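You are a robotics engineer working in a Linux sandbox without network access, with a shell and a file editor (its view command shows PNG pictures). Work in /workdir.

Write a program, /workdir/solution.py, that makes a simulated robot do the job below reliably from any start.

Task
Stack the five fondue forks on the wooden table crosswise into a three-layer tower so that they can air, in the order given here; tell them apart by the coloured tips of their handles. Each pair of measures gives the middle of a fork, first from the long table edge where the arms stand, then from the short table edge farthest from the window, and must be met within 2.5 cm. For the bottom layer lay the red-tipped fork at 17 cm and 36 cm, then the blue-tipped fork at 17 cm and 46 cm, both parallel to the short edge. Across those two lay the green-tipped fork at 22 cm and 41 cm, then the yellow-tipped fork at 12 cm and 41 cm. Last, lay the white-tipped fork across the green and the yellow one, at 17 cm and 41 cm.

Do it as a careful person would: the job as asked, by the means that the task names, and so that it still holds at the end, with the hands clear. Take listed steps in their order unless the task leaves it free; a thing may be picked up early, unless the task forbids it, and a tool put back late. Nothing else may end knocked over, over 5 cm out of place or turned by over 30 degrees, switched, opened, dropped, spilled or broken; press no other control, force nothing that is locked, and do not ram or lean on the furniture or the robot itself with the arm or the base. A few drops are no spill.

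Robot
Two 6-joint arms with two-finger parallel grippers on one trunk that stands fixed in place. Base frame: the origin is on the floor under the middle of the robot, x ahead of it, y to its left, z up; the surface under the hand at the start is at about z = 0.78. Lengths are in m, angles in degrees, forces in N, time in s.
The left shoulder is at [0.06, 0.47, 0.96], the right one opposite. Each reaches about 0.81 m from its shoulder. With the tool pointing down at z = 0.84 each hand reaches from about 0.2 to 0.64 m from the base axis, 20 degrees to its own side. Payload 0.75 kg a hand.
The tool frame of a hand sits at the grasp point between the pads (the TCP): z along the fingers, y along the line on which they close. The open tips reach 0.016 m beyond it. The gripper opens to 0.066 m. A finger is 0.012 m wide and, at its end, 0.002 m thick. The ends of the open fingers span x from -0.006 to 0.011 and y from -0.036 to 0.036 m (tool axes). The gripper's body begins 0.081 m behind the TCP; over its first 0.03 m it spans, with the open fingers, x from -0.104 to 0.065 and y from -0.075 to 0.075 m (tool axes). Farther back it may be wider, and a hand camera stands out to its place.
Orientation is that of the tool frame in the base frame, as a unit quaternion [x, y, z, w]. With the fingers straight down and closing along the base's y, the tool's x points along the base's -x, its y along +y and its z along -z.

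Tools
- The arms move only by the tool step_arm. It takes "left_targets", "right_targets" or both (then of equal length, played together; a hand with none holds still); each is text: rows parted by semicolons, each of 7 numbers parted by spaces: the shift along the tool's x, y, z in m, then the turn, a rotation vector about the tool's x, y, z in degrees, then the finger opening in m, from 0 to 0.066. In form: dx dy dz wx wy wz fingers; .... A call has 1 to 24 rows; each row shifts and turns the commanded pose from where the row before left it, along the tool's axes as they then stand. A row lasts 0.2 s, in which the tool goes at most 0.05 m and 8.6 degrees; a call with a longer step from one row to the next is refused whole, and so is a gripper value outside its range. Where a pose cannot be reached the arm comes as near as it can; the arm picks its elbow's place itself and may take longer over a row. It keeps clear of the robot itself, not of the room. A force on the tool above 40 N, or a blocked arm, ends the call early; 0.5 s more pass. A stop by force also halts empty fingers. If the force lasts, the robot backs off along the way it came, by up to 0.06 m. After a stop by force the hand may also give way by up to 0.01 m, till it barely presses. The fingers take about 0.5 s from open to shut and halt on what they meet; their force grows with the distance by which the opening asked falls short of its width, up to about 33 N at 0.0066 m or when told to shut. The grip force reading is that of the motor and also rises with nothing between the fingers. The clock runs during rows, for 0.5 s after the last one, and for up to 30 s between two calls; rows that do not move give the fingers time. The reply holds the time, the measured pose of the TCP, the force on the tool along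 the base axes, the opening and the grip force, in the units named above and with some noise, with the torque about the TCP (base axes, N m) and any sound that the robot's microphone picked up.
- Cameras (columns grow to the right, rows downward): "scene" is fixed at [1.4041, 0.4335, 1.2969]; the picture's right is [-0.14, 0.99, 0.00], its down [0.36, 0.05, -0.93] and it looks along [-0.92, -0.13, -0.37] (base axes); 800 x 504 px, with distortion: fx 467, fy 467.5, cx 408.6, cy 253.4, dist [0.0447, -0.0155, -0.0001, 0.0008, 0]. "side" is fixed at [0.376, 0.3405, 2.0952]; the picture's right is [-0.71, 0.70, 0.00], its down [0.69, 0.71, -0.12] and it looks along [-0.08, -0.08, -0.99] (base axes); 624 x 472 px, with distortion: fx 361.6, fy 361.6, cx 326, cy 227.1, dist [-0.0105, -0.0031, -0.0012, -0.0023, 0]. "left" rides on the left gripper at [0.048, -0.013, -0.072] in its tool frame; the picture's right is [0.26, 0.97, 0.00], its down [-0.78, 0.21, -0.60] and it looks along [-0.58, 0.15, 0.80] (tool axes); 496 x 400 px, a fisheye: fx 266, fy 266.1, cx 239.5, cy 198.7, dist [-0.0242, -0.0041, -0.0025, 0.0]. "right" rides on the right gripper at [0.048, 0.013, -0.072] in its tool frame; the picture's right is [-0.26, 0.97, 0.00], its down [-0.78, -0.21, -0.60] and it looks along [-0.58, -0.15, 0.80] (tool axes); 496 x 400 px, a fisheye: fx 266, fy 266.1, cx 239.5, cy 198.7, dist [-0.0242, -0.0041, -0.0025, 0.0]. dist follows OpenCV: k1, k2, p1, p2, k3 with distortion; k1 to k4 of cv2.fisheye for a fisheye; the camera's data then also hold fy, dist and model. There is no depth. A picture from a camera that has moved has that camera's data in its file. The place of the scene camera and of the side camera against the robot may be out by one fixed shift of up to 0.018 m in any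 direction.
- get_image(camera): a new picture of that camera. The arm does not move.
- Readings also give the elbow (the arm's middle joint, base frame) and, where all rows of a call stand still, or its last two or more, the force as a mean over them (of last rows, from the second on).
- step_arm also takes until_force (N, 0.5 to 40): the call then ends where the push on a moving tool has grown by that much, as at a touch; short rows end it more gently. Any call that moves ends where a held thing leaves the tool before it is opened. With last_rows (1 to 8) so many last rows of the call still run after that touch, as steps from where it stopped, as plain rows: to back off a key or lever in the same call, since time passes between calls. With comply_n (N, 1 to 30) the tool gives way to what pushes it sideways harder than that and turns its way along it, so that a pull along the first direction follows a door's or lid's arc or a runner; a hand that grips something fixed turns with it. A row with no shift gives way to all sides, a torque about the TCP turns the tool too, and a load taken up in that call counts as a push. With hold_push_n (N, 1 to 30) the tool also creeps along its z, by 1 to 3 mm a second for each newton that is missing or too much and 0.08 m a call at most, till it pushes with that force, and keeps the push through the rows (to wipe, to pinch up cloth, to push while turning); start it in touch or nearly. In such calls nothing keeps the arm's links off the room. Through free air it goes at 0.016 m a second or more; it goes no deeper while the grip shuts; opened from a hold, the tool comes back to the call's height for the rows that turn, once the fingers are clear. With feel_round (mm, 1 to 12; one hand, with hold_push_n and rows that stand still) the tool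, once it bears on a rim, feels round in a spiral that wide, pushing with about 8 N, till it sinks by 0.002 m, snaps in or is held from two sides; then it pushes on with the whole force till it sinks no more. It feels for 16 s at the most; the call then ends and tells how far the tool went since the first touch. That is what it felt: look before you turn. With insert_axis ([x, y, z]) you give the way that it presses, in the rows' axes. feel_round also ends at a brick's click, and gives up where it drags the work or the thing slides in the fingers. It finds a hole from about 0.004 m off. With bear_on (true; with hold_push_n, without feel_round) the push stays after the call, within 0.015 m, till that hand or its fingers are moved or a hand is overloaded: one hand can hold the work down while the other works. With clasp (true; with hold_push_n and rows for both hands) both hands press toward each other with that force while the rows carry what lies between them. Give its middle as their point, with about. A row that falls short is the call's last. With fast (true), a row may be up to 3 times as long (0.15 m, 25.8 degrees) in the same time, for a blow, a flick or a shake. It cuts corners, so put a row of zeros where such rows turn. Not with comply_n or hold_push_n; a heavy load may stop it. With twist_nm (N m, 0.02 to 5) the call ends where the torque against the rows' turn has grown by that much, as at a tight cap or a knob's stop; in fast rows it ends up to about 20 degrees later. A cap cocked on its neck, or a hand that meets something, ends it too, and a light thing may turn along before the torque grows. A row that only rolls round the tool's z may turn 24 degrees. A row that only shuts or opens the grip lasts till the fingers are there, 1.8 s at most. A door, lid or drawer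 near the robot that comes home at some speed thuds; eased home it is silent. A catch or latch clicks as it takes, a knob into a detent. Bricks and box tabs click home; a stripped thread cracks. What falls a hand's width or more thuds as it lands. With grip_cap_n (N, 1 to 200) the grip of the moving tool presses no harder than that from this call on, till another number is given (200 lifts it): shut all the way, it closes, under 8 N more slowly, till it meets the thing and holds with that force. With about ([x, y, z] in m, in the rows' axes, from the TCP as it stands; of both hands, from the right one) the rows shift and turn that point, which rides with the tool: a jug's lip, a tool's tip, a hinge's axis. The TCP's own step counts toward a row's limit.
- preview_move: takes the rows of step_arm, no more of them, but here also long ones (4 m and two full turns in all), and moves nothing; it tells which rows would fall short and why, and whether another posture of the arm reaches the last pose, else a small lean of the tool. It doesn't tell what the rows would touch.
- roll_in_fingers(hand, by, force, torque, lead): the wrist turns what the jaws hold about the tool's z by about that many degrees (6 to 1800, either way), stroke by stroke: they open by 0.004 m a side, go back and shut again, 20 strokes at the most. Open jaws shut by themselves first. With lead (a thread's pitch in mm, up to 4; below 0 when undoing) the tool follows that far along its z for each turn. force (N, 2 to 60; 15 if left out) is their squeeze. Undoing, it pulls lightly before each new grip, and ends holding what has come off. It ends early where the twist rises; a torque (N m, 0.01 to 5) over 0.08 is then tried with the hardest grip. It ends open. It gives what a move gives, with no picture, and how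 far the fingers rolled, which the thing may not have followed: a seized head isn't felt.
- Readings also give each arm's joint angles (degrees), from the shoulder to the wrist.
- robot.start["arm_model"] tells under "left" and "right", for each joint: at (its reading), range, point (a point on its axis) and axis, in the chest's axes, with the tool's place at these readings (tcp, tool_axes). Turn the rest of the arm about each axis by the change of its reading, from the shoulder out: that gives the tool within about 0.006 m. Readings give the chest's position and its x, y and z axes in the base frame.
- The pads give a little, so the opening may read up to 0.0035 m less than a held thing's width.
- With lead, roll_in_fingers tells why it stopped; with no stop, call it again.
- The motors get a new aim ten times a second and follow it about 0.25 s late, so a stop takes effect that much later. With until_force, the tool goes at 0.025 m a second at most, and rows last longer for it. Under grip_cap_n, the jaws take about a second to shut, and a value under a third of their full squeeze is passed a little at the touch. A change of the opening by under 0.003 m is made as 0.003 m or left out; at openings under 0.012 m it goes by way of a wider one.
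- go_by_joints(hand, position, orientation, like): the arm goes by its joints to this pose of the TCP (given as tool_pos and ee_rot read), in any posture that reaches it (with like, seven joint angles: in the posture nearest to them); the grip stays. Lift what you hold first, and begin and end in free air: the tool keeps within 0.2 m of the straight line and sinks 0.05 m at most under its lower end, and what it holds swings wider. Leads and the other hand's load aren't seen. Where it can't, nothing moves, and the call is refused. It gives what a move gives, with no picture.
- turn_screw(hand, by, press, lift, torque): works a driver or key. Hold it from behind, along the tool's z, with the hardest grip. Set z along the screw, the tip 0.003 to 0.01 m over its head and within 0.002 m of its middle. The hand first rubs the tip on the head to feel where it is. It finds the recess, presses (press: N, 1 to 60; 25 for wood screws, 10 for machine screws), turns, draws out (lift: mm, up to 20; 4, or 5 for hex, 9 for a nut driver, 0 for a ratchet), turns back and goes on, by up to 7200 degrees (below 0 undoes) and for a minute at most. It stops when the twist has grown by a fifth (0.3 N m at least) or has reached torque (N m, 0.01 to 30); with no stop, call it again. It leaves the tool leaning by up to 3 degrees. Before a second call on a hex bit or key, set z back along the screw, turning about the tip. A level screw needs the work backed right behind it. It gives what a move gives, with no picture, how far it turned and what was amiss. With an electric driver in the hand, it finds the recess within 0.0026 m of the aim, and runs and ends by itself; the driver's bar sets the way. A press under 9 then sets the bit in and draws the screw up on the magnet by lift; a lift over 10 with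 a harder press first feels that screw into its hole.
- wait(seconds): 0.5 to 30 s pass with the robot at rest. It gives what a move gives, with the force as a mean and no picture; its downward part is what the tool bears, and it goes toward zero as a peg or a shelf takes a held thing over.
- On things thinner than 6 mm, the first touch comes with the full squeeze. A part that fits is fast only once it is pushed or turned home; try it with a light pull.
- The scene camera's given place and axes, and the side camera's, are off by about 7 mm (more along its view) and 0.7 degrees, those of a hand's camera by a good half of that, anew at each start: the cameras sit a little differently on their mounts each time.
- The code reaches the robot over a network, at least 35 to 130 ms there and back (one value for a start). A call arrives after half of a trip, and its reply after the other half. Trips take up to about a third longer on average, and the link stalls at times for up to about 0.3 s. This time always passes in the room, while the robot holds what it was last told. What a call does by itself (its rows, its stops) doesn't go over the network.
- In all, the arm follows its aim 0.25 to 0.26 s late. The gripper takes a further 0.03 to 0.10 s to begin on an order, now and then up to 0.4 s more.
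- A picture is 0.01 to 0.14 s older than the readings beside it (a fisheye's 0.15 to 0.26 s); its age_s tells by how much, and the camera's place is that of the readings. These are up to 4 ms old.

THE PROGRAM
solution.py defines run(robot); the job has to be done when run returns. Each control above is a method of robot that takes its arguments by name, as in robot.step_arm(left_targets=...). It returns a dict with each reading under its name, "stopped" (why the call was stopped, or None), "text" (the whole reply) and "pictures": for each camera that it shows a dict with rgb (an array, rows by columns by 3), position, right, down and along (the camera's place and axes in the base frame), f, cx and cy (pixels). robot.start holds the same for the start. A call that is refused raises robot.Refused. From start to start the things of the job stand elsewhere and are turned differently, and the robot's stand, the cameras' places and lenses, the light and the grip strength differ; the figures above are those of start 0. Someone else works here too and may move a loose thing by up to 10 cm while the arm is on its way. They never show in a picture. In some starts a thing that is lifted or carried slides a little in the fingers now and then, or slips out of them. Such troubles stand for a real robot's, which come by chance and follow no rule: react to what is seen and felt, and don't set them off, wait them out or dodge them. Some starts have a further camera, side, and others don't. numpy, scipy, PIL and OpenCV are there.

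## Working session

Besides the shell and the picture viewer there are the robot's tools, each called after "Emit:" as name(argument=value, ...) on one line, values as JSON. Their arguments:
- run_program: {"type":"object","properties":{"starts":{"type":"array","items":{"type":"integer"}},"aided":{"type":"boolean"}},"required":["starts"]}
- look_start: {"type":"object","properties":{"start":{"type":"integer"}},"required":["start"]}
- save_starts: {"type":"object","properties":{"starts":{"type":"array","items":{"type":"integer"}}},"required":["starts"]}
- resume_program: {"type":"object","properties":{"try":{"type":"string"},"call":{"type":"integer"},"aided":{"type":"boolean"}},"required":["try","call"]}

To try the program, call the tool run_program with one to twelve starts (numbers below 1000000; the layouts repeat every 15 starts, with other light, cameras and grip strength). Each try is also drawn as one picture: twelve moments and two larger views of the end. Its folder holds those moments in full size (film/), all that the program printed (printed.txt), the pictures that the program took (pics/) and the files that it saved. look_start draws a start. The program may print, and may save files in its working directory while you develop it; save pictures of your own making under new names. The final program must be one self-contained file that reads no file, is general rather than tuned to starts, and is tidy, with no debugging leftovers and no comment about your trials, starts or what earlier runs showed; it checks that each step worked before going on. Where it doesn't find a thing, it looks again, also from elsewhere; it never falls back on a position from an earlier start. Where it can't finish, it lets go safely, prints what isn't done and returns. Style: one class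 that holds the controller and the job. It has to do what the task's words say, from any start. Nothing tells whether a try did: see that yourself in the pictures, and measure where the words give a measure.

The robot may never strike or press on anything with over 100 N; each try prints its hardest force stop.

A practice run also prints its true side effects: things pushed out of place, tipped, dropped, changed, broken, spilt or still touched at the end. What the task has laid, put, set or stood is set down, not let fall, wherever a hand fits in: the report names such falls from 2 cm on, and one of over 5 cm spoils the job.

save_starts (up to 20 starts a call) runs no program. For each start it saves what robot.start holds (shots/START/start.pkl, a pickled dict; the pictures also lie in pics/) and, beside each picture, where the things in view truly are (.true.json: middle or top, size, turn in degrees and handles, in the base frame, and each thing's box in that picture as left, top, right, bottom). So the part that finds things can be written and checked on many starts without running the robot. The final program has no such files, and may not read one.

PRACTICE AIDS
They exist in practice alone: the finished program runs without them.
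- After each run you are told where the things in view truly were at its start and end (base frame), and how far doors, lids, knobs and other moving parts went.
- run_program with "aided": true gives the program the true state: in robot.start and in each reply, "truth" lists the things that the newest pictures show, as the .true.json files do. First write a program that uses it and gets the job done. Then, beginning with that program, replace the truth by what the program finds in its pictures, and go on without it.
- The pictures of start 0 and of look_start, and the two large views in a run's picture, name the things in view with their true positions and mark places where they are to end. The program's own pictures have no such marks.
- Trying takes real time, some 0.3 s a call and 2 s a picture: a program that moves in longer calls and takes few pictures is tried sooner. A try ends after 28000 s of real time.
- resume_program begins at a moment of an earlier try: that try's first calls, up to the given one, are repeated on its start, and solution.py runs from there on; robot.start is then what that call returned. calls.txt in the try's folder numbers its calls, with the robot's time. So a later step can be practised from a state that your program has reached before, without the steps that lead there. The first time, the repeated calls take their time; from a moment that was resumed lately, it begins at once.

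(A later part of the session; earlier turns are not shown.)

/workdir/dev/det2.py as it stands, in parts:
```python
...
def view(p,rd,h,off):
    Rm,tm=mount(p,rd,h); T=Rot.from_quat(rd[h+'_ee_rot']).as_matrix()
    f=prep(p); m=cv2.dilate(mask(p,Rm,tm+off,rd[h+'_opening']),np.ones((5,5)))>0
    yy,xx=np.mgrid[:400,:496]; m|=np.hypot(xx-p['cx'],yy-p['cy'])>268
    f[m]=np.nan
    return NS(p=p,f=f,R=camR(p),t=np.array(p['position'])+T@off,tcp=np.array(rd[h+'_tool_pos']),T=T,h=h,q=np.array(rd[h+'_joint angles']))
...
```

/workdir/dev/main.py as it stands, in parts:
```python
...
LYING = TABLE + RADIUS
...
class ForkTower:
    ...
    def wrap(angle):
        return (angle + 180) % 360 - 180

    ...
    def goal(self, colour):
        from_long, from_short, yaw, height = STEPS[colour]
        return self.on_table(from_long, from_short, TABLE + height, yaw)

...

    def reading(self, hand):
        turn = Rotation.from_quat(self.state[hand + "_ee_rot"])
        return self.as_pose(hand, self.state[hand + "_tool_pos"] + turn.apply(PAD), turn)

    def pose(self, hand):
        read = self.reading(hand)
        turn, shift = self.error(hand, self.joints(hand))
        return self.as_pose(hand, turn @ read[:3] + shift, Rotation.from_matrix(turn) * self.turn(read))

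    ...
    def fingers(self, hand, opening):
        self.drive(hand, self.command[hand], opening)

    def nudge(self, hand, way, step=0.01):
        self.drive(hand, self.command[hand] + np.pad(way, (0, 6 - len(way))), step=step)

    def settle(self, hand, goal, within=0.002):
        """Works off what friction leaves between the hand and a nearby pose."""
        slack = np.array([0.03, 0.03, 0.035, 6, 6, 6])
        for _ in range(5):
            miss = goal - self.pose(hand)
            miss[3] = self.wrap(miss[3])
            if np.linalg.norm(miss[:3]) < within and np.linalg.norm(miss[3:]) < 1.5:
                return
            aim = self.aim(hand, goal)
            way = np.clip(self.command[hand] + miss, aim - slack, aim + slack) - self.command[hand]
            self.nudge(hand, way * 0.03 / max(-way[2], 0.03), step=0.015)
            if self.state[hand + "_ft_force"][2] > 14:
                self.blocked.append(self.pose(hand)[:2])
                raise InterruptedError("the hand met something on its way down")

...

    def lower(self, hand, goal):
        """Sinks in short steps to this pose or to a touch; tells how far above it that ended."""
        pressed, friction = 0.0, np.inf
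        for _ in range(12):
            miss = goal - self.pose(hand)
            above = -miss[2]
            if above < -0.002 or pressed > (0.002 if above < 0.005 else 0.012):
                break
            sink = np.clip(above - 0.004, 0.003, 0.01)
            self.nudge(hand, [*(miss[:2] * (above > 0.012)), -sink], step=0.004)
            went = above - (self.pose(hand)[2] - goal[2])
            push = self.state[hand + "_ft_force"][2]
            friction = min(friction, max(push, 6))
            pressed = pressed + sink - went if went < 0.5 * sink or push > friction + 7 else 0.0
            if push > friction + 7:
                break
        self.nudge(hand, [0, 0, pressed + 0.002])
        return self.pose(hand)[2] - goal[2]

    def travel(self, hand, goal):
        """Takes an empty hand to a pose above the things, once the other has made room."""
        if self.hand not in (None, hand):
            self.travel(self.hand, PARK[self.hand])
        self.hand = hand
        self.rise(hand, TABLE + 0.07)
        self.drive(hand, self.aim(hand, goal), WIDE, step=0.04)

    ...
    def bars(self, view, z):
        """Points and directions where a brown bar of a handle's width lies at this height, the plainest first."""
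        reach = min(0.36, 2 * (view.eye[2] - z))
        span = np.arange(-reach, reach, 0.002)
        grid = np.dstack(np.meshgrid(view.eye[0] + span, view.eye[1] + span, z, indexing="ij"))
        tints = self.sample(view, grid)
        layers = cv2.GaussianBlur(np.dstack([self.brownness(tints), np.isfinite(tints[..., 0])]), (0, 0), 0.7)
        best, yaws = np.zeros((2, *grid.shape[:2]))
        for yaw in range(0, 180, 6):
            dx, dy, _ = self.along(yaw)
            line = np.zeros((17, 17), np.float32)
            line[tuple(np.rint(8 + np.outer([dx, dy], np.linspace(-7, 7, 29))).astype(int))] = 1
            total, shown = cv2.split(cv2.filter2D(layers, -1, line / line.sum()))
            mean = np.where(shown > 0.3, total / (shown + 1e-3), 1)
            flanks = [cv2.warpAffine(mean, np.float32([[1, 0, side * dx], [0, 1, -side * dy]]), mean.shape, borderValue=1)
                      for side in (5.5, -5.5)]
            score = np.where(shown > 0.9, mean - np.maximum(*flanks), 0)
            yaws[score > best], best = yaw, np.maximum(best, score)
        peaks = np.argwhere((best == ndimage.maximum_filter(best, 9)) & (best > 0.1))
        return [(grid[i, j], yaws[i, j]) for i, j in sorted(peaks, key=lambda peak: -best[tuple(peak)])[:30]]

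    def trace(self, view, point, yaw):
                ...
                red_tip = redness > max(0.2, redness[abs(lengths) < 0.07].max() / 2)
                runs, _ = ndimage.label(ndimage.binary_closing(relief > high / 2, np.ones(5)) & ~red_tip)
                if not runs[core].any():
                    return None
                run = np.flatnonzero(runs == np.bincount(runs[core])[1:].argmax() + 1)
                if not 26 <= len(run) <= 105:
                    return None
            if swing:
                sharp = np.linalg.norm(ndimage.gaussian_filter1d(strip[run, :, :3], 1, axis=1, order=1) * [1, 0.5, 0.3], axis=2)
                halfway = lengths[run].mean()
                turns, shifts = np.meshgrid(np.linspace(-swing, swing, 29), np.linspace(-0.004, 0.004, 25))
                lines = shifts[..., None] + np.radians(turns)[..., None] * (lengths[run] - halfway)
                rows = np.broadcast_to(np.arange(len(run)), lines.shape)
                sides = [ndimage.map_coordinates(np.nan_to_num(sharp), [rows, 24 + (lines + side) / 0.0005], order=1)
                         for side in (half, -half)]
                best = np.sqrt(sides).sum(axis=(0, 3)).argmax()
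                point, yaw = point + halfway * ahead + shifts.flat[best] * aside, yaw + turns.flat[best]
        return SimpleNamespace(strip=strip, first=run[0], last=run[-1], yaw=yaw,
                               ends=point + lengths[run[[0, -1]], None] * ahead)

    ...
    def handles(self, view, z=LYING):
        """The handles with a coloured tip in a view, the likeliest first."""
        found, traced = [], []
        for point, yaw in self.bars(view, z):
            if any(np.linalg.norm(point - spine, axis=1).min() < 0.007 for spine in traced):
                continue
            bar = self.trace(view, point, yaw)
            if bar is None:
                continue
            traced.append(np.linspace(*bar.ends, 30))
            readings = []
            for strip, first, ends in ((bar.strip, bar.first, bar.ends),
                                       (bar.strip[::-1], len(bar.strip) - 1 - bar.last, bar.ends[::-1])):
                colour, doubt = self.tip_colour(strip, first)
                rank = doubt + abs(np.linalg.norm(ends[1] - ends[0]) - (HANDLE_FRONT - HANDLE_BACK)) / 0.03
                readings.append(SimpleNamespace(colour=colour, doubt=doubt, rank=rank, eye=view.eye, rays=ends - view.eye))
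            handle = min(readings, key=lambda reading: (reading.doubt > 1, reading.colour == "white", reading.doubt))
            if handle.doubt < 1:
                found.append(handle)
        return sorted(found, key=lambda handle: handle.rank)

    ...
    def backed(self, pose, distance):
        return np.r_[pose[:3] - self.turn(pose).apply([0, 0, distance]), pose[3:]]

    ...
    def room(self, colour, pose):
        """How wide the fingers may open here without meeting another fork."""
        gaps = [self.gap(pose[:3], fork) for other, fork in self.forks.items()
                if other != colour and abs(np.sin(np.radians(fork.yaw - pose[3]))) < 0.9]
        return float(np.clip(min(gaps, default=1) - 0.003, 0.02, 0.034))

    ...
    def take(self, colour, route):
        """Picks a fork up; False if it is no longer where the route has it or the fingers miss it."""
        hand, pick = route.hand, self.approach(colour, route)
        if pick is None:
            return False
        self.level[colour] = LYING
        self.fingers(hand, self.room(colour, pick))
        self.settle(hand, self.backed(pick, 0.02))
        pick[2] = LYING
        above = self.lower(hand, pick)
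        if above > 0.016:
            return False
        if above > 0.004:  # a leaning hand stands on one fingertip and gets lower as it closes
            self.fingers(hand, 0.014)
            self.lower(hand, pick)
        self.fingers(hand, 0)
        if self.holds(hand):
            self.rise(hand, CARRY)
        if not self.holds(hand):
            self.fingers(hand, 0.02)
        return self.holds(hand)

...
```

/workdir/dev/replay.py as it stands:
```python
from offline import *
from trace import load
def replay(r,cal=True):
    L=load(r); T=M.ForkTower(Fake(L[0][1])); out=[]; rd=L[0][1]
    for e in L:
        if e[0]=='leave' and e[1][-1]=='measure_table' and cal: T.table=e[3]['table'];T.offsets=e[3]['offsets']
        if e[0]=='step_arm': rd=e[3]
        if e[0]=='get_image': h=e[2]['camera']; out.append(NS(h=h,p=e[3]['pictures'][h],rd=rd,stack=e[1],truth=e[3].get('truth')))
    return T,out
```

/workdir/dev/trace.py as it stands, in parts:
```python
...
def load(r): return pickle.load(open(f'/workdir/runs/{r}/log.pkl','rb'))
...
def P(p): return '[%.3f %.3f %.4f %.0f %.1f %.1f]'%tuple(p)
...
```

```bash
cd /workdir/dev; export OMP_NUM_THREADS=1; python score.py 008 | cut -c1-600; cat > t12.py <<'E'
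from trace import *
import glob,os
for d in sorted(sum((glob.glob(f'/workdir/runs/{a}*') for a in sys.argv[1:]),[])):
    run=os.path.basename(d); L=load(run); crank=0; pose=None
    for e in L[1:]:
        if e[0]=='step_arm':
            h=list(e[2])[0].split('_')[0]; r=e[3]
            if r['stopped']: print(run,r['time_s'],e[1][1:],r['stopped'][:70],r[h+'_tool_pos'],r[h+'_ft_force'],'from',P(pose[h]),r[h+'_opening'])
        if e[0]=='leave': pose=e[3]['pose']
        tr=e[2] if e[0]=='truth' else e[3].get('truth',[]) if e[0]=='get_image' else []
        for t in tr:
            if 'crank' in t['name'] and t['centre'][2]!=crank:
                crank=t['centre'][2]; print(run,r['time_s'],'crank',t['centre'])
E
python t12.py 008
```

```text
008_start18 table [-1. -1.] -0.2 Fz 19.8 err [ 2 -6] [ 3 -5] [ 1 -2] [ 2 -1] [ 5 -1]
     free:r T -67 L0 | T -70 L1 | T -69 L2 | T -77 L3 | T -76 L4 | STOP@371 L4 | miss@383 T -65 L1 | free:w T None L1 | free:y T -70 L1 | free:g miss@582 free:g T -65 L1 | STOP@661 L1 | STOP@700 L1 | T -66 L2 | T -70 L3 | STOP@838 L3 | T -70 L4 | STOP@926 L4 | T -67 L5 |
008_start21 table [ 0. -2.] -0.1 Fz 24.3 err [ 5 -7] [ 5 -1] [3 1] [2 0] [ 2 -2]
     sear:y STOP@77 L0 | T -70 L1 | T -68 L2 | T -76 L3 | STOP@292 L3 | T -71 L4 | T None L1 | free:w T -70 L1 | free:y T -71 L1 | free:g T -68 L1 | T -69 L2 | T -66 L3 | T -67 L4 | T None L5 |
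008_start22 table [-3. -3.] 0.1 Fz 19.7 err [ 2 -7] [ 3 -4] [-3  3] [-4  5] [ 2 -2]
     T -69 L1 | T -70 L2 | T None L3 | T None L4 | STOP@330 L4 | miss@341 T -66 L1 | free:w T None STOP@457 L1 | free:y T None L1 | free:g miss@542 free:g T None L1 | T -70 L2 | T -69 L3 | T -68 L4 | T -67 L5 |
008_start26 table [-1. -2.] -0.0 Fz 22.5 err [7 0] [ 6 -7] [ 8 -2] [-1  3] [5 5]
     T -67 L1 | T -68 L2 | T -77 L3 | T -74 L4 | STOP@330 L4 | miss@342 T -67 L1 | free:w T None L1 | free:y T -70 L1 | free:g T -67 L1 | T -68 L2 | T -70 L3 | free:y T -71 L3 | T -66 L4 | T -66 L5 |
008_start18 8.1 crank [0.684, -0.44, 0.882]
008_start18 370.9 ['take', 'drive'] stopped in row 6 (left hand): the force on the tool passed its limit a [0.3577, 0.2616, 0.7986] [2.0, 2.3, -1.4] from [0.363 0.260 0.7869 -0 -0.5 -5.0] 0.0156
008_start18 661.2 ['take', 'rise', 'drive'] stopped in row 8 (right hand): the held thing left the tool; the comma [0.3542, -0.0409, 0.8697] [4.6, 5.9, 1.3] from [0.356 -0.037 0.7864 -0 0.5 -0.3] 0.0
008_start18 699.5 ['take', 'rise', 'drive'] stopped in row 8 (right hand): the held thing left the tool; the comma [0.3403, -0.058, 0.8673] [-3.6, -6.1, -0.1] from [0.343 -0.053 0.7866 -0 0.6 -0.6] 0.0
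008_start18 838.2 ['take', 'rise', 'drive'] stopped in row 7 (right hand): the held thing left the tool; the comma [0.3291, 0.0752, 0.8591] [9.6, 18.9, 3.0] from [0.333 0.083 0.7898 0 12.5 -4.1] 0.0
008_start18 926.0 ['take', 'rise', 'drive'] stopped in row 9 (right hand): the held thing left the tool; the comma [0.4478, -0.2625, 0.8755] [-2.5, -1.6, -1.7] from [0.452 -0.259 0.7855 -1 0.5 -1.0] 0.0
008_start21 7.3 crank [0.634, -0.39, 0.882]
008_start21 77.4 ['take', 'rise', 'drive'] stopped in row 7 (left hand): the held thing left the tool; the comman [0.2634, 0.2001, 0.8775] [-0.1, -0.7, -0.1] from [0.265 0.192 0.7842 0 0.4 -1.7] 0.0
008_start21 292.0 ['take', 'rise', 'drive'] stopped in row 8 (right hand): the held thing left the tool; the comma [0.4897, -0.3431, 0.8751] [-2.2, -0.3, -1.0] from [0.496 -0.339 0.7875 90 0.6 -24.3] 0.0
008_start22 7.8 crank [0.684, -0.39, 0.882]
008_start22 329.5 ['take', 'drive'] stopped in row 5 (left hand): the force on the tool passed its limit a [0.3538, 0.3143, 0.7998] [-3.9, 4.7, 0.0] from [0.360 0.319 0.7862 1 -0.9 -2.4] 0.0159
008_start22 456.6 ['put', 'release', 'fingers', 'drive'] stopped in row 1 (left hand): the force on the tool passed its limit a [0.3454, 0.3212, 0.7972] [2.8, -0.7, 0.8] from [0.344 0.322 0.7846 1 -0.3 -2.2] 0.0266
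008_start26 7.8 crank [0.734, -0.39, 0.882]
008_start26 260.1 crank [0.734, -0.403, 0.884]
008_start26 330.4 ['take', 'drive'] stopped in row 5 (left hand): the force on the tool passed its limit a [0.4041, 0.3056, 0.8005] [-6.4, 5.4, 1.4] from [0.410 0.313 0.7848 -0 -0.3 -4.7] 0.016
```

```bash
cd /workdir/dev; export OMP_NUM_THREADS=1; python trace.py 008_start26 205 262 2 | cut -c1-170; echo; python trace.py 008_start22 440 462 2 | cut -c1-170
```

```text
       lower r [0.521 -0.118 0.7926 89 -11.1 -3.1] lag [ 2.  6. 11.] F [-0.8, -0.5, 7.1] 0.0098
       lower r [0.522 -0.118 0.7918 89 -11.4 -3.3] lag [ 3.  6. 13.] F [-0.4, -1.4, 8.9] 0.0098
       lower r [0.522 -0.118 0.7917 89 -11.2 -3.2] lag [2. 6. 9.] F [-3.6, -3.2, 3.7] 0.0098
       fingers r [0.520 -0.119 0.7902 89 -10.8 -2.9] lag [1. 5. 7.] F [-5.8, -5.4, 2.9] 0.0339
        truth [(0.477, -0.091, 0.785, 1.0, 0), (0.522, -0.044, 0.789, 89.0, 0)]
       rise r [0.513 -0.125 0.7977 90 -8.6 -0.9] lag [ -6.  -1. -20.] F [-0.7, 0.1, -8.4] 0.0339
       rise r [0.514 -0.125 0.8250 90 -8.6 -0.9] lag [ -6.  -1. -21.] F [0.1, -0.7, -8.3] 0.0339
        truth [(0.477, -0.091, 0.785, 1.0, 0), (0.522, -0.044, 0.789, 89.0, 0)]
212 inspect []
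       rise r [0.514 -0.124 0.8496 90 -8.6 -0.9] lag [ -6.  -0. -21.] F [0.8, 0.6, -8.7] 0.0339
       travel r [0.378 -0.112 0.9075 90 10.9 1.6] lag [ -2.   3. -12.] F [16.4, 16.9, -0.8] 0.0658
    pic 21 r [0.378 -0.112 0.9075 90 10.9 1.6] {'red': '0.475 -0.091 1', 'green': '0.524 -0.046 89', 'blue': '0.474 0.011 1'}
    laid 3
216 take ['yellow']
       travel r [0.601 -0.340 0.8840 89 -11.9 -1.4] lag [-4.  5.  2.] F [-19.3, -4.0, 0.6] 0.0658
    pic 22 r [0.601 -0.340 0.8840 89 -11.9 -1.4] {'yellow': '0.626 -0.267 90'}
       settle r [0.610 -0.341 0.8531 89 -12.0 -0.7] lag [-3.  5.  1.] F [-19.0, -4.9, 1.0] 0.0658
       settle r [0.617 -0.341 0.8235 90 -12.0 -0.4] lag [-4.  5.  2.] F [-17.0, -3.7, 2.8] 0.0658
       settle r [0.619 -0.342 0.8195 90 -12.0 0.1] lag [-2.  5.  2.] F [-20.0, -4.5, 1.8] 0.0658
    pic 23 r [0.619 -0.342 0.8195 90 -12.0 0.1] {'yellow': '0.626 -0.267 90'}
       fingers r [0.622 -0.342 0.8196 90 -12.5 -0.0] lag [0. 4. 2.] F [-4.6, 0.1, 2.3] 0.0339
        truth [(0.623, -0.264, 0.785, 90.0, 0), (0.477, -0.091, 0.785, 1.0, 0)]
       settle r [0.619 -0.339 0.8038 90 -11.6 0.1] lag [-2.  3.  1.] F [-19.0, -6.2, 3.4] 0.0339
       settle r [0.622 -0.337 0.8051 90 -12.0 -0.1] lag [-1.  4.  2.] F [-22.1, -5.8, 2.8] 0.0339
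       lower r [0.623 -0.336 0.7953 90 -11.7 0.0] lag [-3.  5.  2.] F [-18.4, -4.3, 3.6] 0.0339
       lower r [0.624 -0.336 0.7900 90 -11.8 0.1] lag [-2.  5.  3.] F [-15.6, -4.3, 5.0] 0.0342
       lower r [0.625 -0.336 0.7898 90 -11.9 0.0] lag [-1.  5.  6.] F [-9.9, -1.8, 8.1] 0.0344
       lower r [0.625 -0.336 0.7898 90 -11.9 0.0] lag [-1.  5.  1.] F [-3.9, -0.5, 5.6] 0.0344
       fingers r [0.625 -0.336 0.7897 90 -11.9 -0.0] lag [-1.  5.  1.] F [-7.3, -2.0, 2.5] 0.0146
        truth [(0.623, -0.264, 0.785, 90.0, 0), (0.477, -0.091, 0.785, 1.0, 0)]
       lower r [0.624 -0.336 0.7881 90 -11.8 0.1] lag [-1.  5.  2.] F [-14.5, -4.0, 4.0] 0.0146
       lower r [0.625 -0.336 0.7881 90 -12.0 0.1] lag [-1.  5.  5.] F [-11.1, -3.1, 8.1] 0.0148
       lower r [0.625 -0.336 0.7880 90 -12.0 0.1] lag [-1.  5.  0.] F [-5.3, -1.9, 3.5] 0.0148
       fingers r [0.626 -0.336 0.7888 90 -12.2 -0.0] lag [-0.  5.  1.] F [5.8, 1.8, 3.8] 0.0098
        truth [(0.624, -0.264, 0.786, 90.0, 12), (0.477, -0.091, 0.785, 1.0, 0)]
       rise r [0.619 -0.339 0.8589 90 -9.7 0.7] lag [ -7.   3. -25.] F [-0.7, -0.8, -8.6] 0.0098
       rise r [0.621 -0.339 0.8853 90 -9.7 0.5] lag [ -4.   2. -25.] F [0.7, -0.2, -8.7] 0.0098
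       take r [0.619 -0.335 0.8088 90 0.1 -0.4] lag [-2.  6. -0.] F [-28.9, -6.7, 0.7] 0.0098
       settle r [0.622 -0.337 0.8103 90 -0.1 0.0] lag [-1.  7. -0.] F [-29.5, -6.6, 0.2] 0.0098
       lower r [0.623 -0.338 0.8041 90 -0.3 -0.2] lag [1. 8. 4.] F [1.8, 0.7, 3.8] 0.0098
       lower r [0.622 -0.339 0.7947 90 -0.3 -0.2] lag [1. 7. 4.] F [3.9, 1.5, 3.9] 0.0098
       lower r [0.622 -0.339 0.7916 90 -0.5 -0.2] lag [2. 7. 5.] F [5.1, 2.1, 5.7] 0.0098
       lower r [0.622 -0.340 0.7882 90 -0.5 -0.2] lag [2. 7. 4.] F [3.3, 0.8, 4.4] 0.0098
       lower r [0.623 -0.340 0.7878 90 -0.6 -0.2] lag [2. 7. 7.] F [6.2, 2.3, 6.8] 0.0098
       lower r [0.623 -0.340 0.7876 90 -0.6 -0.2] lag [2. 7. 2.] F [6.1, 2.0, 5.9] 0.0098
       fingers r [0.623 -0.340 0.7877 90 -0.6 -0.1] lag [2. 7. 2.] F [-1.9, -0.7, -0.5] 0.016
        truth [(0.621, -0.268, 0.785, 89.0, 0), (0.477, -0.091, 0.785, 1.0, 0)]
       take r [0.623 -0.340 0.7910 90 0.1 -23.8] lag [3. 7. 6.] F [4.7, 1.7, 3.7] 0.016
       fingers r [0.623 -0.339 0.7912 90 0.2 -24.1] lag [3. 8. 6.] F [-9.8, 0.6, 3.6] 0.0098
        truth [(0.621, -0.267, 0.786, 90.0, 0), (0.477, -0.091, 0.785, 1.0, 0)]

       put l [0.337 0.319 0.9119 1 -0.3 -0.1] lag [-2.  3. -4.] F [12.6, -8.8, -1.3] 0.0074
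     in_hand -> None
        truth [(0.426, 0.319, 0.917, 0.0, 7), (0.421, 0.009, 0.785, -1.0, 0)]
       put l [0.345 0.322 0.8066 1 -0.3 -2.2] lag [1. 4. 4.] F [3.5, -0.8, 6.8] 0.0074
       settle l [0.343 0.323 0.8035 1 -0.2 -2.1] lag [1. 4. 4.] F [3.5, -1.4, 6.8] 0.0074
        truth [(0.432, 0.323, 0.813, -1.0, 5), (0.421, 0.009, 0.785, -1.0, 0)]
       lower l [0.343 0.322 0.7935 1 -0.2 -2.1] lag [1. 3. 4.] F [3.4, -0.4, 7.1] 0.0074
       lower l [0.344 0.322 0.7883 1 -0.2 -2.1] lag [2. 3. 4.] F [2.1, -1.2, 7.3] 0.0074
       lower l [0.344 0.322 0.7855 1 -0.3 -2.1] lag [2. 3. 4.] F [2.0, -0.3, 6.7] 0.0074
       lower l [0.344 0.322 0.7844 1 -0.3 -2.2] lag [2. 3. 6.] F [0.8, 0.0, 15.8] 0.0074
       lower l [0.344 0.322 0.7846 1 -0.3 -2.2] lag [2. 3. 2.] F [3.7, -1.3, 6.1] 0.0074
   STOP 456.6 stopped in row 1 (left hand): the force on the tool passed its limit at 40 N (the readings are from after the stop); the commanded pose is now the measured 
457 recover ['white']
457 inspect []
       rise l [0.340 0.328 0.8413 1 0.9 -0.8] lag [ -4.   7. -10.] F [-1.5, 1.3, -11.2] 0.0337
       rise l [0.340 0.327 0.8502 1 0.9 -0.8] lag [ -4.   6. -10.] F [-0.1, 1.5, -11.1] 0.0337
```

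```bash
cd /workdir/dev; export OMP_NUM_THREADS=1; python trace.py 008_start18 570 600 1 | cut -c1-170; echo; python trace.py 008_start18 648 735 1 | cut -c1-170 | grep -v settle;echo; python trace.py 008_start21 68 92 1 | cut -c1-170 | grep -v settle
```

```text
       lower r [0.468 -0.173 0.8007 90 0.3 0.4] 0.015655349862077172 0.034
       fingers r [0.468 -0.173 0.8021 90 0.4 0.4] None 0.0139
        truth [(0.422, -0.147, 0.785, -1.0, 0), (0.469, -0.102, 0.789, 90.0, 0)]
       lower r [0.470 -0.171 0.7990 90 0.4 0.5] 0.013966771208252404 0.0139
       fingers r [0.470 -0.171 0.7992 90 0.4 0.5] None 0.0
        truth [(0.422, -0.147, 0.785, -1.0, 0), (0.463, -0.105, 0.791, 90.0, 2)]
       fingers r [0.470 -0.172 0.7993 90 0.4 0.5] None 0.0201
        truth [(0.422, -0.147, 0.785, -1.0, 0), (0.463, -0.105, 0.79, 90.0, 2)]
     take -> False
        truth [(0.422, -0.147, 0.785, -1.0, 0), (0.463, -0.105, 0.79, 90.0, 2)]
582 free_place ['green']
    -> right -0.07 0.0 [0.471 -0.170 0.7890 90 0.0 0.0] [0.450 -0.301 0.7850 -0 0.0 0.0]
582 take ['green']
       rise r [0.468 -0.173 0.8498 90 1.4 1.0] None 0.0201
    pic 50 r [0.465 -0.177 0.8701 90 2.0 0.9] {'red': '0.420 -0.142 -0', 'green': '0.466 -0.105 89'}
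       settle r [0.465 -0.181 0.8170 89 -0.1 0.6] None 0.066
    pic 51 r [0.465 -0.181 0.8170 89 -0.1 0.6] {'green': '0.466 -0.104 89'}
       fingers r [0.465 -0.182 0.8164 89 -0.1 0.7] None 0.034
        truth [(0.422, -0.147, 0.785, -1.0, 0), (0.463, -0.105, 0.789, 90.0, 0)]
       settle r [0.464 -0.173 0.8045 89 0.3 -0.3] None 0.034

       lower r [0.356 -0.036 0.7869 0 0.7 -0.4] 0.0019304340922950969 0.0343
       fingers r [0.356 -0.037 0.7864 -0 0.5 -0.3] None 0.01
        truth [(0.424, -0.04, 0.785, 0.0, 1), (0.402, 0.079, 0.785, 0.0, 0)]
   STOP 661.2 stopped in row 8 (right hand): the held thing left the tool; the commanded pose is now the measured one
661 recover ['blue']
       fingers r [0.352 -0.042 0.8599 1 -1.4 1.3] None 0.024
        truth [(0.415, -0.054, 0.785, 0.0, 90), (0.422, -0.147, 0.785, -1.0, 0)]
       rise r [0.351 -0.044 0.8954 1 -3.0 2.5] None 0.024
666 inspect []
       rise r [0.351 -0.044 0.8954 1 -3.0 2.5] None 0.024
    pic 56 r [0.329 -0.157 0.9128 89 10.3 0.9] {'red': '0.421 -0.143 -1', 'white': '0.519 -0.259 -1', 'yellow': '0.404 0.081 -1', 'blue': '0.414 -0.050 -0'}
    laid 1
670 take ['blue']
       rise r [0.329 -0.157 0.9128 89 10.3 0.9] None 0.0656
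    pic 57 r [0.341 -0.052 0.8889 0 1.1 0.1] {'red': '0.422 -0.148 -1', 'yellow': '0.403 0.081 1', 'blue': '0.414 -0.052 0'}
    pic 58 r [0.340 -0.052 0.8214 -0 0.2 -0.3] {'red': '0.421 -0.146 -1', 'blue': '0.414 -0.052 0'}
       fingers r [0.339 -0.052 0.8192 -0 0.2 -0.3] None 0.0337
        truth [(0.415, -0.054, 0.785, 0.0, 90), (0.422, -0.147, 0.785, -1.0, 0)]
       lower r [0.343 -0.051 0.7871 -1 1.0 -0.7] 0.0020780145602042888 0.0342
       fingers r [0.343 -0.053 0.7866 -0 0.6 -0.6] None 0.009
        truth [(0.415, -0.055, 0.786, 0.0, 90), (0.422, -0.147, 0.785, -1.0, 0)]
   STOP 699.5 stopped in row 8 (right hand): the held thing left the tool; the commanded pose is now the measured one
700 recover ['blue']
       fingers r [0.338 -0.059 0.8574 0 -1.4 0.9] None 0.024
        truth [(0.407, -0.074, 0.785, -1.0, 180), (0.422, -0.147, 0.785, -1.0, 0)]
       rise r [0.336 -0.062 0.8916 0 -2.9 2.0] None 0.024
704 inspect []
       rise r [0.336 -0.062 0.8916 0 -2.9 2.0] None 0.024
    pic 59 r [0.330 -0.157 0.9120 89 10.5 0.6] {'red': '0.421 -0.144 -1', 'white': '0.519 -0.259 -1', 'yellow': '0.403 0.081 -0', 'blue': '0.406 -0.071 -1'}
    laid 1
708 take ['blue']
       rise r [0.330 -0.157 0.9120 89 10.5 0.6] None 0.066
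    pic 60 r [0.332 -0.072 0.8888 -1 1.2 0.3] {'red': '0.422 -0.147 -1', 'yellow': '0.403 0.081 1', 'blue': '0.407 -0.073 -1'}
    pic 61 r [0.331 -0.073 0.8181 -1 -0.2 -0.1] {'blue': '0.406 -0.072 -1'}
       fingers r [0.330 -0.073 0.8162 -1 -0.3 -0.1] None 0.034
        truth [(0.407, -0.074, 0.785, -1.0, 180), (0.422, -0.147, 0.785, -1.0, 0)]
       lower r [0.339 -0.069 0.7868 -1 0.4 -0.1] 0.0017667081563992326 0.0347
       fingers r [0.339 -0.069 0.7867 -1 0.3 -0.1] None 0.01
        truth [(0.407, -0.073, 0.785, -1.0, 178), (0.422, -0.147, 0.785, -1.0, 0)]
       rise r [0.335 -0.074 0.8856 -0 -1.6 1.5] None 0.01
     take -> True
        truth [(0.403, -0.075, 0.882, 0.0, 178), (0.422, -0.147, 0.785, -1.0, 0)]
734 put ['blue']

       lower l [0.265 0.192 0.7842 0 0.2 -1.9] -0.0008485472946857531 0.0242
       fingers l [0.265 0.192 0.7842 0 0.4 -1.7] None 0.0099
        truth [(0.326, 0.221, 0.785, 0.0, 0), (0.339, 0.194, 0.785, 0.0, 0)]
   STOP 77.4 stopped in row 7 (left hand): the held thing left the tool; the commanded pose is now the measured one
77 recover ['red']
       fingers l [0.260 0.199 0.8664 0 1.9 -0.5] None 0.0239
        truth [(0.326, 0.221, 0.785, 0.0, 0), (0.331, 0.204, 0.785, 2.0, 0)]
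       rise l [0.257 0.202 0.9015 -0 3.0 0.5] None 0.0239
82 inspect []
    laid 0
82 take ['red']
       rise l [0.257 0.202 0.9015 -0 3.0 0.5] None 0.0239
    pic 15 l [0.259 0.197 0.8905 0 -0.3 1.4] {'blue': '0.322 0.219 0', 'red': '0.327 0.202 2', 'white': '0.312 0.357 0'}
    pic 16 l [0.253 0.199 0.8199 3 0.1 2.2] {'blue': '0.322 0.221 1', 'red': '0.326 0.204 3', 'white': '0.311 0.359 1'}
       fingers l [0.253 0.200 0.8189 3 0.3 2.3] None 0.02
        truth [(0.326, 0.221, 0.785, 0.0, 0), (0.331, 0.204, 0.785, 2.0, 0)]
```

```bash
cd /workdir/dev; export OMP_NUM_THREADS=1; python trace.py 008_start18 553 575 2 | cut -c1-150; echo; python trace.py 008_start22 518 536 2 | cut -c1-150
```

```text
       travel r [0.467 -0.176 0.8891 90 0.3 -1.2] lag [-6.  1.  2.] F [-16.6, -11.2, 0.3] 0.066
    pic 48 r [0.467 -0.176 0.8891 90 0.3 -1.2] {'green': '0.470 -0.101 90', 'red': '0.419 -0.143 -1'}
       settle r [0.472 -0.175 0.8639 90 -0.5 -1.2] lag [-2.  2.  7.] F [2.5, 0.5, 6.0] 0.066
       settle r [0.472 -0.177 0.8330 90 -0.3 -0.6] lag [-1.  1.  6.] F [3.8, 2.2, 6.2] 0.066
       settle r [0.471 -0.177 0.8241 90 -0.1 0.2] lag [-0.  1.  6.] F [3.9, 1.5, 6.4] 0.066
    pic 49 r [0.471 -0.177 0.8241 90 -0.1 0.2] {'green': '0.471 -0.100 90'}
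       fingers r [0.470 -0.178 0.8227 90 -0.1 0.4] lag [-1.  0.  4.] F [-2.3, -2.0, 4.9] 0.034
        truth [(0.422, -0.147, 0.785, -1.0, 0), (0.469, -0.102, 0.789, 90.0, 0)]
       settle r [0.467 -0.173 0.8060 90 0.8 1.0] lag [-4. -3.  1.] F [-15.2, -12.9, 3.3] 0.034
       settle r [0.470 -0.169 0.8064 90 0.1 -0.2] lag [-5. -1. -1.] F [-6.0, -3.9, 2.1] 0.034
       settle r [0.470 -0.169 0.8064 90 -0.0 -0.2] lag [-5.  0. -4.] F [-4.1, -2.2, 0.1] 0.034
       settle r [0.471 -0.170 0.8064 90 0.1 -0.1] lag [-5.  1. -7.] F [4.4, 3.4, -1.2] 0.034
       settle r [0.471 -0.171 0.8068 90 -0.0 -0.0] lag [-4.  1. -9.] F [3.4, 3.3, -2.9] 0.034
       lower r [0.473 -0.170 0.8053 90 -0.5 -0.3] lag [-3.  2. -0.] F [7.0, 5.5, 3.1] 0.034
       lower r [0.473 -0.170 0.8009 90 -1.0 -0.6] lag [-1.  2.  5.] F [3.5, 2.8, 6.2] 0.034
       lower r [0.468 -0.173 0.8007 90 0.3 0.4] lag [ -5.  -1. -11.] F [-5.3, -4.9, -3.9] 0.034
       fingers r [0.468 -0.173 0.8021 90 0.4 0.4] lag [ -6.  -1. -10.] F [-7.7, -5.3, -4.3] 0.0139
        truth [(0.422, -0.147, 0.785, -1.0, 0), (0.469, -0.102, 0.789, 90.0, 0)]

       travel r [0.328 -0.111 0.9164 89 9.3 -1.4] lag [ 3.  1. -4.] F [-11.3, -13.8, -3.2] 0.0655
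    pic 43 r [0.328 -0.111 0.9164 89 9.3 -1.4] {'red': '0.417 -0.100 -1', 'blue': '0.417 0.007 -1', 'green': '0.468 -0.039 88'}
    laid 1
521 free_place ['green']
    -> right -0.085 0.0 [0.465 -0.124 0.7890 88 0.0 0.0] [0.411 -0.450 0.7850 90 0.0 0.0]
521 take ['green']
       travel r [0.464 -0.108 0.8877 88 0.6 0.5] lag [-1.  6. -3.] F [-17.7, -14.4, -2.1] 0.0655
    pic 44 r [0.464 -0.108 0.8877 88 0.6 0.5] {'red': '0.417 -0.097 -1', 'green': '0.467 -0.037 90'}
       settle r [0.467 -0.109 0.8626 89 0.2 0.3] lag [1. 7. 2.] F [3.7, 4.1, 5.6] 0.0655
       settle r [0.466 -0.112 0.8327 90 0.2 0.2] lag [0. 6. 2.] F [3.5, 4.2, 5.6] 0.0655
       settle r [0.467 -0.112 0.8243 90 -0.2 -0.1] lag [1. 6. 2.] F [2.9, 2.8, 5.3] 0.0655
    pic 45 r [0.467 -0.112 0.8243 90 -0.2 -0.1] {'red': '0.416 -0.097 -1', 'green': '0.468 -0.039 89'}
       fingers r [0.467 -0.112 0.8229 90 -0.2 -0.1] lag [0. 6. 1.] F [3.1, 3.0, 5.4] 0.0337
        truth [(0.422, -0.097, 0.785, -1.0, 0), (0.467, -0.035, 0.789, 90.0, 0)]
       settle r [0.466 -0.124 0.8061 90 0.3 0.3] lag [-1.  6. -2.] F [6.0, 5.8, 3.0] 0.0337
       settle r [0.466 -0.125 0.8047 90 0.5 0.2] lag [-1.  5. -6.] F [4.0, 3.9, -0.5] 0.0337
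       settle r [0.466 -0.126 0.8030 90 0.4 0.3] lag [ -2.   3. -12.] F [12.7, 11.2, -0.9] 0.0337
       settle r [0.466 -0.126 0.8032 89 0.5 0.3] lag [ -3.   1. -18.] F [1.8, 1.3, -6.3] 0.0337
```

```bash
cd /workdir/dev; export OMP_NUM_THREADS=1; python - <<'E'
s=open('main.py').read()
def rep(a,b):
    global s
    assert s.count(a)==1,(s.count(a),a)
    s=s.replace(a,b)
rep('''            miss[3] = self.wrap(miss[3])
''','''            miss[3] = self.wrap(miss[3])
            if 0 < miss[2] < 0.01:  # a little low does no harm on the way down
                miss[2] = 0
''')
a=s.index('    def lower('); b=s.index('    def travel(')
s=s[:a]+'''    def lower(self, hand, goal):
        """Sinks in short steps to this pose or to a touch; tells how far above it that ended."""
        pressed, friction = 0.0, np.inf
        for _ in range(16):
            miss = goal - self.pose(hand)
            above = -miss[2]
            if above < -0.002 or pressed > (0.002 if above < 0.005 else 0.012):
                break
            sink = np.clip(above - 0.004, 0.003, 0.01)
            slack = self.push(hand) < 2.5  # the joints' friction has yet to be overcome
            self.nudge(hand, [*(miss[:2] * (above > 0.012)), -sink], step=0.004)
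            lost = sink - above + self.pose(hand)[2] - goal[2]
            friction = min(friction, max(self.push(hand), 6))
            if self.push(hand) > friction + 7:
                pressed += lost
                break
            pressed = 0.0 if slack or lost < sink / 2 else pressed + lost
        self.nudge(hand, [0, 0, pressed + 0.005])
        return self.pose(hand)[2] - goal[2]

'''+s[b:]
rep('''            if self.state[hand + "_ft_force"][2] > 14:''','''            if self.push(hand) > 14:''')
rep('''    def reading(self, hand):''','''    def push(self, hand):
        return self.state[hand + "_ft_force"][2]

    def reading(self, hand):''')
rep('''        self.level[colour] = LYING
        self.fingers(hand, self.room(colour, pick))
        self.settle(hand, self.backed(pick, 0.02))
        pick[2] = LYING
''','''        self.level[colour] = LYING
        self.fingers(hand, self.room(colour, pick))
        self.settle(hand, self.backed(pick, 0.02))
        pick[2] = max(pick[2] - 0.004, LYING)
''')
# long lines
rep('''            flanks = [cv2.warpAffine(mean, np.float32([[1, 0, side * dx], [0, 1, -side * dy]]), mean.shape, borderValue=1)
                      for side in (5.5, -5.5)]
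''','''            flanks = [cv2.warpAffine(mean, np.float32([[1, 0, side * dx], [0, 1, -side * dy]]), mean.shape,
                                     borderValue=1) for side in (5.5, -5.5)]
''')
rep('''                sharp = np.linalg.norm(ndimage.gaussian_filter1d(strip[run, :, :3], 1, axis=1, order=1) * [1, 0.5, 0.3], axis=2)
''','''                slopes = ndimage.gaussian_filter1d(strip[run], 1, axis=1, order=1)
                sharp = np.nan_to_num(np.linalg.norm(slopes * [1, 0.5, 0.3, 0], axis=2))
''')
rep('''ndimage.map_coordinates(np.nan_to_num(sharp), [rows''','''ndimage.map_coordinates(sharp, [rows''')
rep('''                readings.append(SimpleNamespace(colour=colour, doubt=doubt, rank=rank, eye=view.eye, rays=ends - view.eye))
''','''                rays = ends - view.eye
                readings.append(SimpleNamespace(colour=colour, doubt=doubt, rank=rank, eye=view.eye, rays=rays))
''')
open('main.py','w').write(s)
E
awk 'length>120{print FILENAME": "FNR": "length}' main.py; python bench.py 007_start2 007_start13; cat main.py tail.py > ../solution.py
```

```text
0 0.14 found 22/22 p50 [2.1 0.7 0.6] p95 [5.7 6.  1.7] {'red': 0, 'blue': 0, 'green': 0, 'yellow': 0, 'white': 0}
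0.14 0.22 found 34/35 p50 [3.1 1.8 0.5] p95 [4.7 6.  1.4] {'red': 0, 'blue': 0, 'green': 0, 'yellow': 0, 'white': 1}
0.22 0.32 found 47/47 p50 [2.4 2.6 0.4] p95 [5.9 6.8 2. ] {'red': 0, 'blue': 0, 'green': 0, 'yellow': 0, 'white': 0}
0.32 0.45 found 10/12 p50 [2.9 2.8 0.5] p95 [ 5.1 10.6  3.9] {'red': 0, 'blue': 0, 'green': 1, 'yellow': 0, 'white': 1}
missed [('0072', 18, 'w')]
wrong [('0072', 6, 'r', 1, 0.34, [-3, -2, 6])]
```

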